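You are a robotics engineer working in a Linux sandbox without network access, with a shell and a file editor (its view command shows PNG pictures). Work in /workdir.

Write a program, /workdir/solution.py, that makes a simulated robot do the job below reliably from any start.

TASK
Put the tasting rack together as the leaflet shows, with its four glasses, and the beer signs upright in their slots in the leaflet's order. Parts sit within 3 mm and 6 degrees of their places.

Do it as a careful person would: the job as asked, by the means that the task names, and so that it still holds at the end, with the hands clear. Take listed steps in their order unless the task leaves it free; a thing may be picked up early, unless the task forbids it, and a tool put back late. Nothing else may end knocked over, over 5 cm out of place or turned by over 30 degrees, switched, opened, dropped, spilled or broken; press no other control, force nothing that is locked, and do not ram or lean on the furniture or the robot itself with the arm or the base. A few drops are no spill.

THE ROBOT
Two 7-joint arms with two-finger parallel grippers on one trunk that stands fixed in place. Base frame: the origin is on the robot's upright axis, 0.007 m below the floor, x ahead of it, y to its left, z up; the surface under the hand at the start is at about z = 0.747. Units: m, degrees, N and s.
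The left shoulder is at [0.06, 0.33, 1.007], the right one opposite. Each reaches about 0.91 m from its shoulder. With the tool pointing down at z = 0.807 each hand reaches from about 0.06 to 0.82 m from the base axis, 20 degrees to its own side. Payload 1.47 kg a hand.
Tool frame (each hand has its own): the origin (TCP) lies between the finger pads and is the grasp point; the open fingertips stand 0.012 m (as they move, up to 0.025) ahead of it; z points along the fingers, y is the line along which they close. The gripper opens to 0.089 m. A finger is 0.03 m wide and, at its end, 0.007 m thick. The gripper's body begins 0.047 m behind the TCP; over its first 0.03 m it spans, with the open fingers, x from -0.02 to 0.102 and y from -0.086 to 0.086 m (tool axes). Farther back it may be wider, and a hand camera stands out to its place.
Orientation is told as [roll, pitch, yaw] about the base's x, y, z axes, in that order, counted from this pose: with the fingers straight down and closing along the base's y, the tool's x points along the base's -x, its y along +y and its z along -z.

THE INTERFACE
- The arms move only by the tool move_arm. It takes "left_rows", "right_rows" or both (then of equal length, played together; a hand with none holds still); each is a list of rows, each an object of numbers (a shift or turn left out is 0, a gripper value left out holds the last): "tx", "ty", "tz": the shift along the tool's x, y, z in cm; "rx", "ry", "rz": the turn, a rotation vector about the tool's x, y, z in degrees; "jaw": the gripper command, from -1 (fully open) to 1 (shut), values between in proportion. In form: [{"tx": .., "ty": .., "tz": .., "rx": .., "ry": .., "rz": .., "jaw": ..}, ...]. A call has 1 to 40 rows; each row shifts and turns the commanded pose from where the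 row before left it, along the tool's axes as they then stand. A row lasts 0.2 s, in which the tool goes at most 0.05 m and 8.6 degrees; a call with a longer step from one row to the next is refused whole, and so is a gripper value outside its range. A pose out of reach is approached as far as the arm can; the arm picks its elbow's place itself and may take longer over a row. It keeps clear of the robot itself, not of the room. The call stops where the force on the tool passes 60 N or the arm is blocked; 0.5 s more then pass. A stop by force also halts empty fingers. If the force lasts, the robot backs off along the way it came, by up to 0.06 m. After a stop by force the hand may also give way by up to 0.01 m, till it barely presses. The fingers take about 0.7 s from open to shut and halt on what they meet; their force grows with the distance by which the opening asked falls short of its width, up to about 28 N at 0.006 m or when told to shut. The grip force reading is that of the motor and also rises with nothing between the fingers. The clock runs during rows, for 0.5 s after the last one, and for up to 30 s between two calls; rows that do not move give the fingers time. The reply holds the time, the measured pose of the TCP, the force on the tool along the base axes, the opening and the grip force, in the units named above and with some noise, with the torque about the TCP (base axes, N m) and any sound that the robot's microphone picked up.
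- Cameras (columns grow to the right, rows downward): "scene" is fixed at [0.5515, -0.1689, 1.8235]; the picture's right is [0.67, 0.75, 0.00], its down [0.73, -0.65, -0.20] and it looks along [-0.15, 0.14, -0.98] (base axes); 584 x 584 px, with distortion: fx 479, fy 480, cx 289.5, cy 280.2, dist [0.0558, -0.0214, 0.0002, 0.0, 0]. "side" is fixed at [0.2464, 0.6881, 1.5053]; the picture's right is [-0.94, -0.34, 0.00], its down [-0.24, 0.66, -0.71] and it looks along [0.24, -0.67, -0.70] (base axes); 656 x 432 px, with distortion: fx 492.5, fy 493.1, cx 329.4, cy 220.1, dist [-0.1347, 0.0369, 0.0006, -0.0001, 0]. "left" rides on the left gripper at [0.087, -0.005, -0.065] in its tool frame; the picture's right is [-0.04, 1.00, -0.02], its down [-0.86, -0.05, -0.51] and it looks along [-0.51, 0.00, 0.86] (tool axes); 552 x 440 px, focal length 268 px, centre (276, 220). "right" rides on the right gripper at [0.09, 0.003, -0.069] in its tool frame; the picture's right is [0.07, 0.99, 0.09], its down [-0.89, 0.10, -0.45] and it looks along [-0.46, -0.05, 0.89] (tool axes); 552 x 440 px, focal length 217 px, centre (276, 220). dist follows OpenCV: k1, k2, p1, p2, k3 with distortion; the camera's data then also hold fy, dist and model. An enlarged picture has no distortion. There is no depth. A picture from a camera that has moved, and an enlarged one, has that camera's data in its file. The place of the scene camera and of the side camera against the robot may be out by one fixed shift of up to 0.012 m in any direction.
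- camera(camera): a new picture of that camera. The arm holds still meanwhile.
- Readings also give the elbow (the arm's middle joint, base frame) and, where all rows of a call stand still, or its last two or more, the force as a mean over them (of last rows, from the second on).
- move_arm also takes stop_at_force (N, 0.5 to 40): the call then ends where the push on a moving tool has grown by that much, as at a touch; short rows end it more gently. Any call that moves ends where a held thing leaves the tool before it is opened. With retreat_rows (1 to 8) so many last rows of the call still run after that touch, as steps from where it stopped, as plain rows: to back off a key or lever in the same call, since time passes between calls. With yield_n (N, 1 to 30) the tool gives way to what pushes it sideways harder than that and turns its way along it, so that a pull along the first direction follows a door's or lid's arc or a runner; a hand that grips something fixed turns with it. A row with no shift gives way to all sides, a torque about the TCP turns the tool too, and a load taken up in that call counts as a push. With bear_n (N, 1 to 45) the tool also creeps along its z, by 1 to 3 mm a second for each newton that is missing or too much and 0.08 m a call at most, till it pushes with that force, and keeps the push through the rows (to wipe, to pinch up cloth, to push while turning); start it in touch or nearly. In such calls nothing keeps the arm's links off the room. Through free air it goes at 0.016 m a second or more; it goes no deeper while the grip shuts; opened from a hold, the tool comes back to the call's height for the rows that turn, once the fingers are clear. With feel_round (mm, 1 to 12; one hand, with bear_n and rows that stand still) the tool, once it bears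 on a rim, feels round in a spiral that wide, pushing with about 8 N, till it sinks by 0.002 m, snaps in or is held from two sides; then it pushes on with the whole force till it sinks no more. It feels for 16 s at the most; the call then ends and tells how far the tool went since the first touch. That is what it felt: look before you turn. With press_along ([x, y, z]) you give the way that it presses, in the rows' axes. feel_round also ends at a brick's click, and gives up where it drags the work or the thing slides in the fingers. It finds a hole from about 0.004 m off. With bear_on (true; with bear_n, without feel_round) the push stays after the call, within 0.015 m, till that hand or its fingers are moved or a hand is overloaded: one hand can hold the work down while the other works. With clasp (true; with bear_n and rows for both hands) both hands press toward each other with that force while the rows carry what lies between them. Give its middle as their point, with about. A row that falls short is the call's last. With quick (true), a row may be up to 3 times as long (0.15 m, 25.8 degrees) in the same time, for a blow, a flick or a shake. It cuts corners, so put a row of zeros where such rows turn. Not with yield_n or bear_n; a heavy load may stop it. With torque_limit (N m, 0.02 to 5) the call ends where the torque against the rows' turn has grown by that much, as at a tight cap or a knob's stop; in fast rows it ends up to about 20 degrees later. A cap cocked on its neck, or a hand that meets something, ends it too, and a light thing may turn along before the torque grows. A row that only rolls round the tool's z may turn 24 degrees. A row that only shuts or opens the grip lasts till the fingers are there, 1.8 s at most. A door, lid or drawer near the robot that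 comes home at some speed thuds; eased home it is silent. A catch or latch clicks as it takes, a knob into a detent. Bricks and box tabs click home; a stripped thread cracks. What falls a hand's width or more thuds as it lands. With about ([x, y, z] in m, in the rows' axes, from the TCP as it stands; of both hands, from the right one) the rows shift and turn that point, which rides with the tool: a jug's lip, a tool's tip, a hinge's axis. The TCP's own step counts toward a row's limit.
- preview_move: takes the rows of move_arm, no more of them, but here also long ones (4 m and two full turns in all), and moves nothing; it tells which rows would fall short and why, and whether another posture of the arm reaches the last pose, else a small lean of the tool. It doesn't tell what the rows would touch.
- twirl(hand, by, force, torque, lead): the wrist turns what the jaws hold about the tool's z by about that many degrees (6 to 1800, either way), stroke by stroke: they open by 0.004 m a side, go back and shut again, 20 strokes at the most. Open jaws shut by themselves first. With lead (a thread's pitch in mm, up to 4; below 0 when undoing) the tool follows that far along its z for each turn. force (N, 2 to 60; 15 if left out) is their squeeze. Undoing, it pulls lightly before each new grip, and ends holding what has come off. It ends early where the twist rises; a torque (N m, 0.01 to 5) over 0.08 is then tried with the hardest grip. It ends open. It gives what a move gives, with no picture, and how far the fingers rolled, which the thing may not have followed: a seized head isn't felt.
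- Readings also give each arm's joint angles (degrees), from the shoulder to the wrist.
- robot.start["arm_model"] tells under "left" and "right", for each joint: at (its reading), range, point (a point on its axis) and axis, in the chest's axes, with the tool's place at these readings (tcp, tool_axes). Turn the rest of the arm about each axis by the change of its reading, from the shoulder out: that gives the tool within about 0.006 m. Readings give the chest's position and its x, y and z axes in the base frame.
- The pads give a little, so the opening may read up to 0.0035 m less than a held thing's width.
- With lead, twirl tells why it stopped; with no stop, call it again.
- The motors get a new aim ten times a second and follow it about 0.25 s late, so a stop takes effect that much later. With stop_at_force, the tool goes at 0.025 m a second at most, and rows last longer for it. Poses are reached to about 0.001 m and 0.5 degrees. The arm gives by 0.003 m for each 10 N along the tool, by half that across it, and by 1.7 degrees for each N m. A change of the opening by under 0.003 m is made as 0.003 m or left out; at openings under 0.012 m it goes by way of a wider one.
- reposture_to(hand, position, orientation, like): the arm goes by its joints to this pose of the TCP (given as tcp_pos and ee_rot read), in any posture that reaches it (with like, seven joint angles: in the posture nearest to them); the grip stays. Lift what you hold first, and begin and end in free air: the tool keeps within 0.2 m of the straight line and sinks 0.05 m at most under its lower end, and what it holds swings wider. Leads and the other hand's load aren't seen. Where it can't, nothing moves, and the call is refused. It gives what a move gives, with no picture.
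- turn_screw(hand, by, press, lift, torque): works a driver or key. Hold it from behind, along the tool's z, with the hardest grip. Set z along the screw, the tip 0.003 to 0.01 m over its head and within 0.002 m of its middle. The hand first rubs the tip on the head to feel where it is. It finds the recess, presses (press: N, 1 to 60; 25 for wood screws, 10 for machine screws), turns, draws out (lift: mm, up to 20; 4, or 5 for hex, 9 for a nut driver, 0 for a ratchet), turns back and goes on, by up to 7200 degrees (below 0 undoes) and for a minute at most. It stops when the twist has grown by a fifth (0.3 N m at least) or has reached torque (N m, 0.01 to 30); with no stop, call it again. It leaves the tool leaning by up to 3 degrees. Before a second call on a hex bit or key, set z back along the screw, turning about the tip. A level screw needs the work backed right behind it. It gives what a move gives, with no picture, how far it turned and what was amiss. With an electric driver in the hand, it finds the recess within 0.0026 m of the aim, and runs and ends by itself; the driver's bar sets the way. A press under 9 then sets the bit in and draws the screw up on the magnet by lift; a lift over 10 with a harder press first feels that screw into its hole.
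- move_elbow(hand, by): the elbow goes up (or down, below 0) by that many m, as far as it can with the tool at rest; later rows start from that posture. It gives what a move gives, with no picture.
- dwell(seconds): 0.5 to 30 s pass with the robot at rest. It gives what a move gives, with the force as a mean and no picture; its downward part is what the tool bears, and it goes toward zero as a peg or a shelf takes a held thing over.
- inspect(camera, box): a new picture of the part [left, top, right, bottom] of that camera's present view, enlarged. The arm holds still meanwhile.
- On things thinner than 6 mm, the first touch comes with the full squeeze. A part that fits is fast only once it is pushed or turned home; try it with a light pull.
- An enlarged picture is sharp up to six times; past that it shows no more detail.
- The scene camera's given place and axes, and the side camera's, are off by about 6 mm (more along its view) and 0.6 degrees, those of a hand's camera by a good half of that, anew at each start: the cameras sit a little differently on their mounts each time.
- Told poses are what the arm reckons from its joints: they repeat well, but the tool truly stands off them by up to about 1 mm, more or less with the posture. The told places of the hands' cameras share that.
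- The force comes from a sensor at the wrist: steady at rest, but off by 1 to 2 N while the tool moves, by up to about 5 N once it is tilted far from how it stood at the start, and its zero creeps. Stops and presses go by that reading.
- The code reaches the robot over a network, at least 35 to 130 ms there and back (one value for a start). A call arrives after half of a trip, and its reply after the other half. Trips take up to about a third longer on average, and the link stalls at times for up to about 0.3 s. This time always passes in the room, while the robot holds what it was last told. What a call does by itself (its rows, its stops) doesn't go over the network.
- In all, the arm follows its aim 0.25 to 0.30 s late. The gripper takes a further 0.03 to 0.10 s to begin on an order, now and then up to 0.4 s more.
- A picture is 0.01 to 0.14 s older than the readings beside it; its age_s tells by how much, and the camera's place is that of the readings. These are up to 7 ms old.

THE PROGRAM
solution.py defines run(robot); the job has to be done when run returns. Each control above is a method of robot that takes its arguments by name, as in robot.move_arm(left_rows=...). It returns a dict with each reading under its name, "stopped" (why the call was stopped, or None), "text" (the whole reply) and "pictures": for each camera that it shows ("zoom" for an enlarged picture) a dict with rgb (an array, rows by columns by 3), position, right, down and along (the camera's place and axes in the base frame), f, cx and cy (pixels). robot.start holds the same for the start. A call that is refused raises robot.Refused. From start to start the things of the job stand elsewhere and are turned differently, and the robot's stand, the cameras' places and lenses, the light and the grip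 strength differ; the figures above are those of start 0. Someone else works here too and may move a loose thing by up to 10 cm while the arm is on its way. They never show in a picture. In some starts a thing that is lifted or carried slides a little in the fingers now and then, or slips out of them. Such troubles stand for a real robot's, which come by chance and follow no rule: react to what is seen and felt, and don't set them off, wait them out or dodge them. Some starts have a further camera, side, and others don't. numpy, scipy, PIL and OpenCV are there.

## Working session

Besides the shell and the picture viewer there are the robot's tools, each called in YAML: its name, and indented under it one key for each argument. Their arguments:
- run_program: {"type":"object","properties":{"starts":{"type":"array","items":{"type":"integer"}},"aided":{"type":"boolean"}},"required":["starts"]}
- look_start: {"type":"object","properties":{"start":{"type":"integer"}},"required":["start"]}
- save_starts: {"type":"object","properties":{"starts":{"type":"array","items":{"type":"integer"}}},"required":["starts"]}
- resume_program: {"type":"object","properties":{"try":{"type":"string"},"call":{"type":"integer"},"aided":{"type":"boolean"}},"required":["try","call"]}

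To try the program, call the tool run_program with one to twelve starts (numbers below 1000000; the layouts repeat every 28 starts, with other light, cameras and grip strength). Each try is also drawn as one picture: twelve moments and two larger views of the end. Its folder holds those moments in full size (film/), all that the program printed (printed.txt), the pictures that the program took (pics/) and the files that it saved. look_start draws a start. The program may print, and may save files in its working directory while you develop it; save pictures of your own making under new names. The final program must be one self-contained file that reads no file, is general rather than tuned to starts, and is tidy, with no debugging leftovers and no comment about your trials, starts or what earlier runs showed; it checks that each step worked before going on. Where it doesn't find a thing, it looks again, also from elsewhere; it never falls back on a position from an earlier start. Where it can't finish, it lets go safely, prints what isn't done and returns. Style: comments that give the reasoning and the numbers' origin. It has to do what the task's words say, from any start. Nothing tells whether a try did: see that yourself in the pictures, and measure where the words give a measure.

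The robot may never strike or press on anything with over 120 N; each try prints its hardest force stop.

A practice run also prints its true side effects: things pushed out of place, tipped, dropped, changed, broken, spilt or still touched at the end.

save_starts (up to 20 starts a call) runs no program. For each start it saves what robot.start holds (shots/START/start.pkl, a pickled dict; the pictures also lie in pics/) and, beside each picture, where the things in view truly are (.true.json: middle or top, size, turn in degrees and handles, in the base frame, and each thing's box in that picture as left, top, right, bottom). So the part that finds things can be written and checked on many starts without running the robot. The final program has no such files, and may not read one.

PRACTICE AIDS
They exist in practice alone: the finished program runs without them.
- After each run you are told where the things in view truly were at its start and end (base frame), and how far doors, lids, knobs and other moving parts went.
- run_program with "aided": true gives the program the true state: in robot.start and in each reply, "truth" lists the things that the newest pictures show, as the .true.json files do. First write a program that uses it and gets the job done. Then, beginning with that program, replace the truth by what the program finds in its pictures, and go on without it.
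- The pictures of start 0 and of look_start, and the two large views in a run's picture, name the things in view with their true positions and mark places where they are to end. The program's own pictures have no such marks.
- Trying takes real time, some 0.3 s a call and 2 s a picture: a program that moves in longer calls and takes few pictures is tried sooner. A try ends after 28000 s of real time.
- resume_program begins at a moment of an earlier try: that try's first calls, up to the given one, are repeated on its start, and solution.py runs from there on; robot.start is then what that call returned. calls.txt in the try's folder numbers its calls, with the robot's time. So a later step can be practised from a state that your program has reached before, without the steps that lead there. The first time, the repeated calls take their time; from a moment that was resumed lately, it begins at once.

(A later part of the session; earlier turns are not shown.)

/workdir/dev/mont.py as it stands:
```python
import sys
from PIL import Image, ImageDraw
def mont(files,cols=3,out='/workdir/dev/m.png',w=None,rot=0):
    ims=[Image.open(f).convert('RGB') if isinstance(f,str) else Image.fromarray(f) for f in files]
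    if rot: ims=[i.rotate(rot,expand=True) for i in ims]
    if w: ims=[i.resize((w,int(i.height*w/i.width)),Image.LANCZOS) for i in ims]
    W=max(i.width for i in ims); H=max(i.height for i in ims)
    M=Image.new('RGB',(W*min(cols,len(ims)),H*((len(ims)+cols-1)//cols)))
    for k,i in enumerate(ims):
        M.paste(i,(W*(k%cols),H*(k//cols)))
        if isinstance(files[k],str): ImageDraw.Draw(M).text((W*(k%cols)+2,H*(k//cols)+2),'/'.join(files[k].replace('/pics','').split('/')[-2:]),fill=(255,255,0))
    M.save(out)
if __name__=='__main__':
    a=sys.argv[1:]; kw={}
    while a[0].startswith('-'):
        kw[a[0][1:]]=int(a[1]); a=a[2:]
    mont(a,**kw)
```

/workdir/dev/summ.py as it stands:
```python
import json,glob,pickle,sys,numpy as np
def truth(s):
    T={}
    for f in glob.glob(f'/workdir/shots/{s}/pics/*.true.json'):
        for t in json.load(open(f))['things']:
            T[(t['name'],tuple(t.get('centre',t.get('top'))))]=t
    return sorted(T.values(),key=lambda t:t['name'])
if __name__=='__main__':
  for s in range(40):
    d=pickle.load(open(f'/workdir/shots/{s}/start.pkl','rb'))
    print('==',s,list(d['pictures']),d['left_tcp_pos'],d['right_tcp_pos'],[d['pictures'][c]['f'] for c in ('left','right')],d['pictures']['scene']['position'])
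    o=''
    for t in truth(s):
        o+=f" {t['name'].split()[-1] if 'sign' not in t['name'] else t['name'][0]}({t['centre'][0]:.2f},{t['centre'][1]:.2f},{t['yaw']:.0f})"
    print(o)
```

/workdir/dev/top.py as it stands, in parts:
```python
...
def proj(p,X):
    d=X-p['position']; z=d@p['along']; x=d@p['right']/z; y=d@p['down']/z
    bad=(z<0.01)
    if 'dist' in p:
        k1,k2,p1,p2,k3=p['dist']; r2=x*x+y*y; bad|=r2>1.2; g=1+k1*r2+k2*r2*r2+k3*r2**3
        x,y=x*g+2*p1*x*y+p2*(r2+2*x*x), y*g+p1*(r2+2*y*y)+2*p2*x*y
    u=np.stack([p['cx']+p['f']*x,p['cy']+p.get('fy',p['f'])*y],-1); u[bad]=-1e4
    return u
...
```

run_program:
  starts: [0]

```text
start 0: the program ran to its end; ended at 60 s after 75 calls; force stops 0; side effects: none; picture: runs/004_start0/film.png
truly, at the start (base frame, m): tasting paddle middle [0.46, -0.058, 0.756], turned -108.0 degrees; rack upright middle [0.407, -0.436, 0.786], turned 94.0 degrees; rack upright middle [0.509, -0.429, 0.786], turned 92.0 degrees; glass rail middle [0.635, -0.054, 0.764], turned -95.0 degrees; tasting glass middle [0.34, 0.001, 0.794], turned 124.0 degrees; tasting glass middle [0.396, 0.334, 0.794], turned 171.0 degrees; tasting glass middle [0.399, 0.172, 0.794], turned -103.0 degrees; tasting glass middle [0.667, 0.391, 0.794], turned 123.0 degrees; red beer sign middle [0.426, -0.352, 0.777], turned 94.0 degrees; green beer sign middle [0.373, -0.355, 0.777], turned 94.0 degrees; yellow beer sign middle [0.479, -0.348, 0.777], turned 94.0 degrees; black beer sign middle [0.533, -0.345, 0.777], turned 94.0 degrees; slotted block middle [0.455, -0.386, 0.756], turned -86.0 degrees; wooden rest middle [0.613, -0.017, 0.752], turned -110.0 degrees
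truly, at the end (base frame, m): tasting paddle middle [0.46, -0.058, 0.756], turned -108.0 degrees; rack upright middle [0.407, -0.436, 0.786], turned 94.0 degrees; rack upright middle [0.509, -0.429, 0.786], turned 92.0 degrees; glass rail middle [0.635, -0.054, 0.764], turned -95.0 degrees; tasting glass middle [0.34, 0.001, 0.794], turned 124.0 degrees; tasting glass middle [0.396, 0.334, 0.794], turned 171.0 degrees; tasting glass middle [0.399, 0.172, 0.794], turned -103.0 degrees; tasting glass middle [0.667, 0.391, 0.794], turned 123.0 degrees; red beer sign middle [0.426, -0.352, 0.777], turned 94.0 degrees; green beer sign middle [0.373, -0.355, 0.777], turned 94.0 degrees; yellow beer sign middle [0.479, -0.348, 0.777], turned 94.0 degrees; black beer sign middle [0.533, -0.345, 0.777], turned 94.0 degrees; slotted block middle [0.455, -0.386, 0.756], turned -86.0 degrees; wooden rest middle [0.613, -0.017, 0.752], turned -110.0 degrees; rack leaflet middle [0.821, -0.102, 0.89], turned -99.0 degrees
-> [0.5975, -0.0005, 0.9187] [-0.2, 0.1, 59.7] [0.0, 0.1, 0.0] 0.0888 None 23.2
[-9.2, 84.0, 108.0, 72.5, -89.7, 109.0, -175.4] [0.3542, -0.3269, 1.0539]
go right [ 0.47 -0.3   0.92] -> [0.4748, -0.2997, 0.9215] [-0.2, 0.1, 0.6] [0.2, -0.1, -0.3] 0.0888 None 26.3
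[-66.1, 97.2, 119.0, 124.7, -78.9, 118.1, -121.2] [0.2211, -0.58, 0.9951]
go right [ 0.5  -0.35  0.92] -> [0.4991, -0.351, 0.9204] [-0.2, 0.1, -90.0] [0.4, 0.1, -0.4] 0.0888 None 30.2
[-72.4, 92.5, 115.8, 120.3, -78.3, 113.4, -40.2] [0.1941, -0.596, 1.0171]
go right [ 0.52 -0.35  0.92] -> [0.5199, -0.3499, 0.9197] [0.0, -0.2, 44.8] [0.2, -0.1, -0.3] 0.0888 None 34.5
[-63.6, 102.8, 122.5, 116.2, -87.7, 124.4, -175.2] [0.2299, -0.5719, 0.969]
go right [ 0.4  -0.3   0.92] -> [0.4465, -0.3118, 0.9165] [0.0, 0.3, -7.9] [0.2, -0.1, -0.1] 0.0888 stopped in row 9 (right hand): the arm was blocked (upper arm on something outside); the commanded pose is now the measured one 37.7
[-69.7, 101.9, 121.0, 130.3, -78.4, 121.3, -111.5] [0.204, -0.589, 0.9729]
go right [ 0.62 -0.1   0.95] -> [0.6208, -0.1, 0.95] [-0.1, -24.8, -0.1] [-0.2, 0.0, 0.0] 0.0888 None 39.8
-1 0.0888 0.1 40.6
[-35.3, 86.0, 109.8, 106.6, -104.3, 99.3, -112.1] [0.3259, -0.458, 1.0451]
-0.5 0.0668 0.0 41.7
[-35.3, 86.0, 109.8, 106.6, -104.3, 99.3, -112.1] [0.3259, -0.458, 1.0451]
0 0.044 0.1 42.8
[-35.3, 86.0, 109.8, 106.6, -104.3, 99.3, -112.1] [0.3259, -0.458, 1.0451]
0.5 0.022 0.1 44.1
[-35.3, 86.0, 109.8, 106.6, -104.3, 99.3, -112.1] [0.3259, -0.458, 1.0451]
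0.8 0.008 0.0 45.3
[-35.3, 86.0, 109.8, 106.6, -104.3, 99.3, -112.1] [0.3259, -0.458, 1.0451]
1 0.0 21.8 46.4
[-35.3, 86.0, 109.8, 106.6, -104.3, 99.3, -112.1] [0.3259, -0.458, 1.0451]
go right [ 0.45 -0.25  0.95] -> [0.4503, -0.2498, 0.9495] [0.1, -0.6, 0.2] [0.1, 0.6, -0.5] 0.0 None 48.4
go left [0.42  0.334 0.92 ] -> [0.4198, 0.3344, 0.9204] [0.0, 0.0, 0.0] [0.0, 0.1, 0.1] 0.0888 None 50.5
[37.3, -22.3, -36.1, 142.9, -15.5, 56.5, -167.9] [0.0221, 0.3978, 1.2941]
go left [0.42 0.3  0.92] -> [0.4196, 0.2998, 0.9199] [0.0, -0.1, 80.1] [0.0, 0.3, 0.2] 0.0888 None 53.5
[25.8, -18.8, -20.1, 143.0, -7.9, 55.0, -88.7] [0.0249, 0.3669, 1.3]
go left [0.4  0.45 0.88] -> [0.4034, 0.4225, 0.8881] [0.0, 0.0, -40.9] [-0.1, 0.2, 0.1] 0.0888 None 58.2
[92.5, -115.5, -56.9, 138.4, -83.9, 130.5, -175.5] [0.116, 0.6049, 0.907]
go left [0.4  0.45 0.84] -> [0.4041, 0.4204, 0.8884] [0.0, 0.0, -40.9] [0.0, 0.2, 0.1] 0.0888 None 59.9
[92.8, -115.4, -57.0, 138.3, -83.8, 130.3, -175.1] [0.117, 0.6041, 0.907]
```

```bash
cd /workdir && head -16 runs/004_start0/printed.txt | cut -c1-200; ls runs/004_start0; python3 - <<'E'
import pickle,sys
sys.path.insert(0,'dev')
from mont import mont
L=pickle.load(open('runs/004_start0/log.pkl','rb'))
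print([(i,l[0],round(l[2]['f'])) for i,l in enumerate(L)])
mont([L[i][2]['rgb'] for i in (0,1,2,15,16,24,32,40,44)])
E
```

```text
go left [0.38 0.35 1.05] -> [0.3808, 0.3495, 1.0498] [0.0, 0.0, 0.1] [0.0, -0.2, -0.2] 0.0888 None 2.6
go right [ 0.48 -0.08  0.92] -> [0.4802, -0.0805, 0.919] [-0.2, 0.1, 0.0] [0.7, 0.1, -0.3] 0.0888 None 4.2
[72.6, 9.0, -43.6, 117.1, 7.2, 56.8, -154.7] [0.1189, -0.2609, 1.2901]
go right [ 0.48 -0.15  0.92] -> [0.4802, -0.1495, 0.9207] [0.2, 0.1, -70.1] [0.3, 0.4, -0.2] 0.0888 None 6.8
[70.5, 0.7, -47.4, 124.4, 0.7, 54.9, -87.3] [0.1091, -0.3059, 1.2999]
go right [0.48 0.02 0.92] -> [0.4801, 0.0202, 0.9199] [0.0, -0.2, 69.9] [0.1, -0.5, -0.2] 0.0888 None 11.5
[-21.3, 55.9, 87.1, 99.3, -56.6, 82.3, -175.1] [0.3071, -0.37, 1.1692]
go right [ 0.44 -0.04  0.92] -> [0.4392, -0.04, 0.9195] [0.0, -24.8, 0.0] [-0.3, -0.2, 0.4] 0.0888 None 14.3
[-51.3, 34.0, 101.8, 133.2, -67.4, 57.3, -91.1] [0.1968, -0.419, 1.256]
go right [ 0.62 -0.05  0.92] -> [0.6197, -0.0503, 0.9205] [-0.1, 15.1, 0.1] [0.8, -0.3, 0.1] 0.0888 None 16.1
[0.8, 64.1, 65.4, 45.5, -44.9, 103.6, -137.4] [0.3318, -0.278, 1.115]
go right [ 0.6  -0.12  0.92] -> [0.6006, -0.1196, 0.9205] [0.3, 0.1, -60.1] [-0.5, 0.0, 0.3] 0.0888 None 18.6
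[-28.2, 42.7, 67.3, 92.0, -40.8, 73.1, -73.8] [0.2711, -0.388, 1.209]
go right [0.6  0.   0.92] -> [0.5975, -0.0005, 0.9187] [-0.2, 0.1, 59.7] [0.0, 0.1, 0.0] 0.0888 None 23.2
[-9.2, 84.0, 108.0, 72.5, -89.7, 109.0, -175.4] [0.3542, -0.3269, 1.0539]
go right [ 0.47 -0.3   0.92] -> [0.4748, -0.2997, 0.9215] [-0.2, 0.1, 0.6] [0.2, -0.1, -0.3] 0.0888 None 26.3
calls.txt
film
film.png
log.pkl
pics
printed.txt
solution.py
[(0, 'paddle', 217), (1, 'paddle', 477), (2, 'paddle', 477), (3, 'paddle', 217), (4, 'paddle', 477), (5, 'paddle', 477), (6, 'paddle', 217), (7, 'paddle', 477), (8, 'paddle', 477), (9, 'paddle', 217), (10, 'paddle', 477), (11, 'paddle', 477), (12, 'paddle', 217), (13, 'paddle', 477), (14, 'paddle', 477), (15, 'paddle', 542), (16, 'paddle', 542), (17, 'paddle', 217), (18, 'paddle', 542), (19, 'paddle', 542), (20, 'paddle', 217), (21, 'paddle', 542), (22, 'paddle', 542), (23, 'block', 217), (24, 'block', 347), (25, 'block', 217), (26, 'block', 347), (27, 'block', 217), (28, 'block', 347), (29, 'block', 217), (30, 'block', 347), (31, 'finger', 217), (32, 'finger', 434), (33, 'finger', 217), (34, 'finger', 434), (35, 'finger', 217), (36, 'finger', 434), (37, 'finger', 217), (38, 'finger', 868), (39, 'finger', 217), (40, 'finger', 868), (41, 'finger', 217), (42, 'finger', 868), (43, 'glass', 268), (44, 'glass', 668), (45, 'glass', 268), (46, 'glass', 668), (47, 'glass', 268), (48, 'glass', 668), (49, 'glass', 268), (50, 'glass', 668)]
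```

View /workdir/dev/m.png

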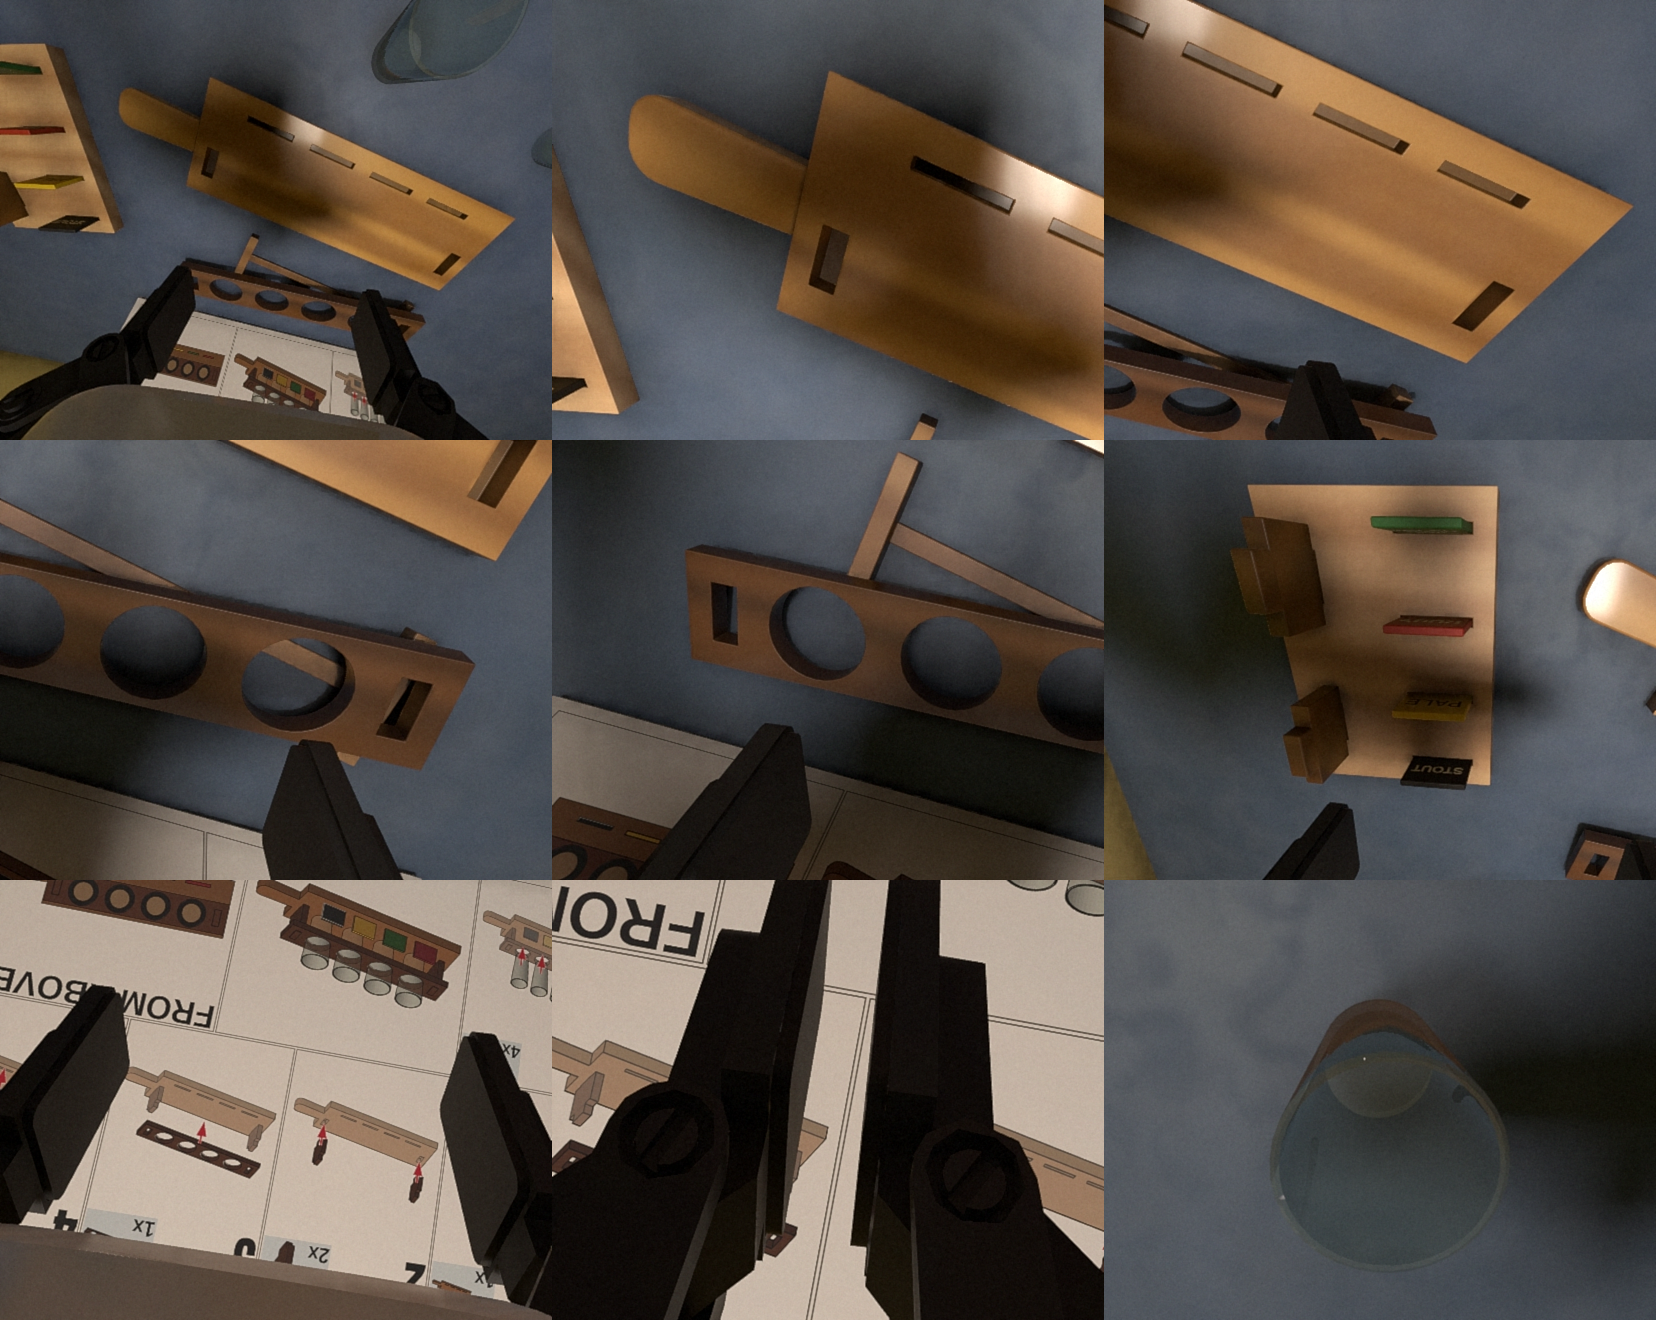

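```bash
cd /workdir && cat > dev/rect.py <<'E'
import pickle,sys,numpy as np,cv2,json
sys.path.insert(0,'/workdir/dev')
from top import proj
from mont import mont
from PIL import Image
from scipy.spatial.transform import Rotation as Rot
def loadpic(f):
    d=json.load(open(f[:-4]+'.json')); d={k:(np.array(v) if isinstance(v,list) else v) for k,v in d.items()}
    d['rgb']=np.array(Image.open(f).convert('RGB')); return d
def rect(p,o,ex,ey,xr,yr,res,grid=0.01,gam=0.7):
    xs=np.arange(xr[0],xr[1],res); ys=np.arange(yr[1],yr[0],-res)
    X=o+xs[None,:,None]*ex+ys[:,None,None]*ey
    u=(proj(p,X)-0.5).astype(np.float32)
    im=cv2.remap(p['rgb'],u[...,0],u[...,1],cv2.INTER_CUBIC)
    im=(255*(im/255.)**gam).astype(np.uint8)
    if grid:
      for x in np.arange(np.ceil(xr[0]/grid),xr[1]/grid)*grid:
        for y in np.arange(np.ceil(yr[0]/grid),yr[1]/grid)*grid:
            cv2.circle(im,(int(round((x-xr[0])/res)),int(round((yr[1]-y)/res))),1 if (round(x*100)%5==0 or round(y*100)%5==0) else 0,(0,255,255),-1)
        if round(x*100)%5==0: cv2.putText(im,str(round(x*1000)),(int((x-xr[0])/res),12),0,0.4,(255,255,0))
    return im
if __name__=='__main__':
    L=pickle.load(open('runs/004_start0/log.pkl','rb'))
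    R=Rot.from_euler('z',-108,degrees=True).as_matrix()
    o=np.array([0.46,-0.058,0.7655])
    a=rect(L[1][2],o,R[:,0],R[:,1],(-.23,.23),(-.07,.07),0.0003); b=rect(L[2][2],o,R[:,0],R[:,1],(-.23,.23),(-.07,.07),0.0003)
    a[:,:700]=b[:,:700]
    R=Rot.from_euler('xz',[-10,-95],degrees=True).as_matrix()
    o=np.array([0.635,-0.054,0.764])+R[:,2]*0.006
    c=rect(loadpic('runs/003_start0/pics/009_zoom.png'),o,R[:,0],R[:,1],(-.23,.23),(-.07,.07),0.0003)
    mont([a,c],cols=1)
E
python3 dev/rect.py
```

```text
(no output)
```

View /workdir/dev/m.png

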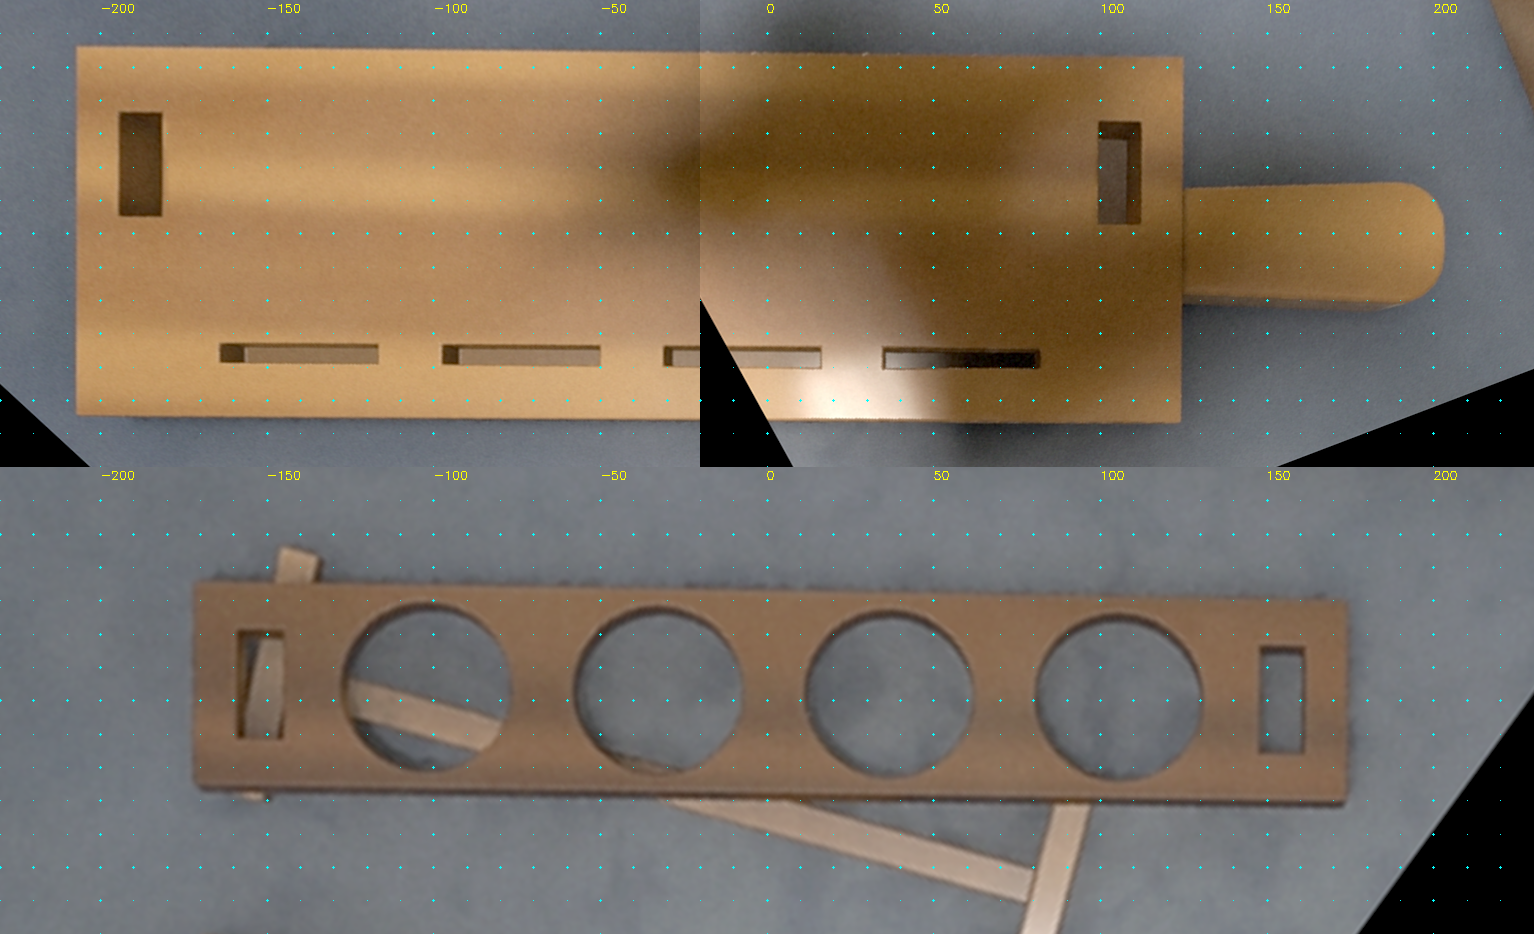

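```bash
cd /workdir
python3 - <<'E'
import pickle,sys,cv2,numpy as np
sys.path.insert(0,'dev')
from rect import *
L=pickle.load(open('runs/004_start0/log.pkl','rb'))
g=lambda a:(255*(a/255.)**0.55).astype(np.uint8)
a=loadpic('runs/003_start0/pics/020_zoom.png')['rgb']; b=loadpic('runs/003_start0/pics/015_zoom.png')['rgb']
mont([g(a),g(b),g(L[26][2]['rgb']),g(L[46][2]['rgb']),g(L[48][2]['rgb']),g(L[39][2]['rgb'])])
E
```

```text
(no output)
```

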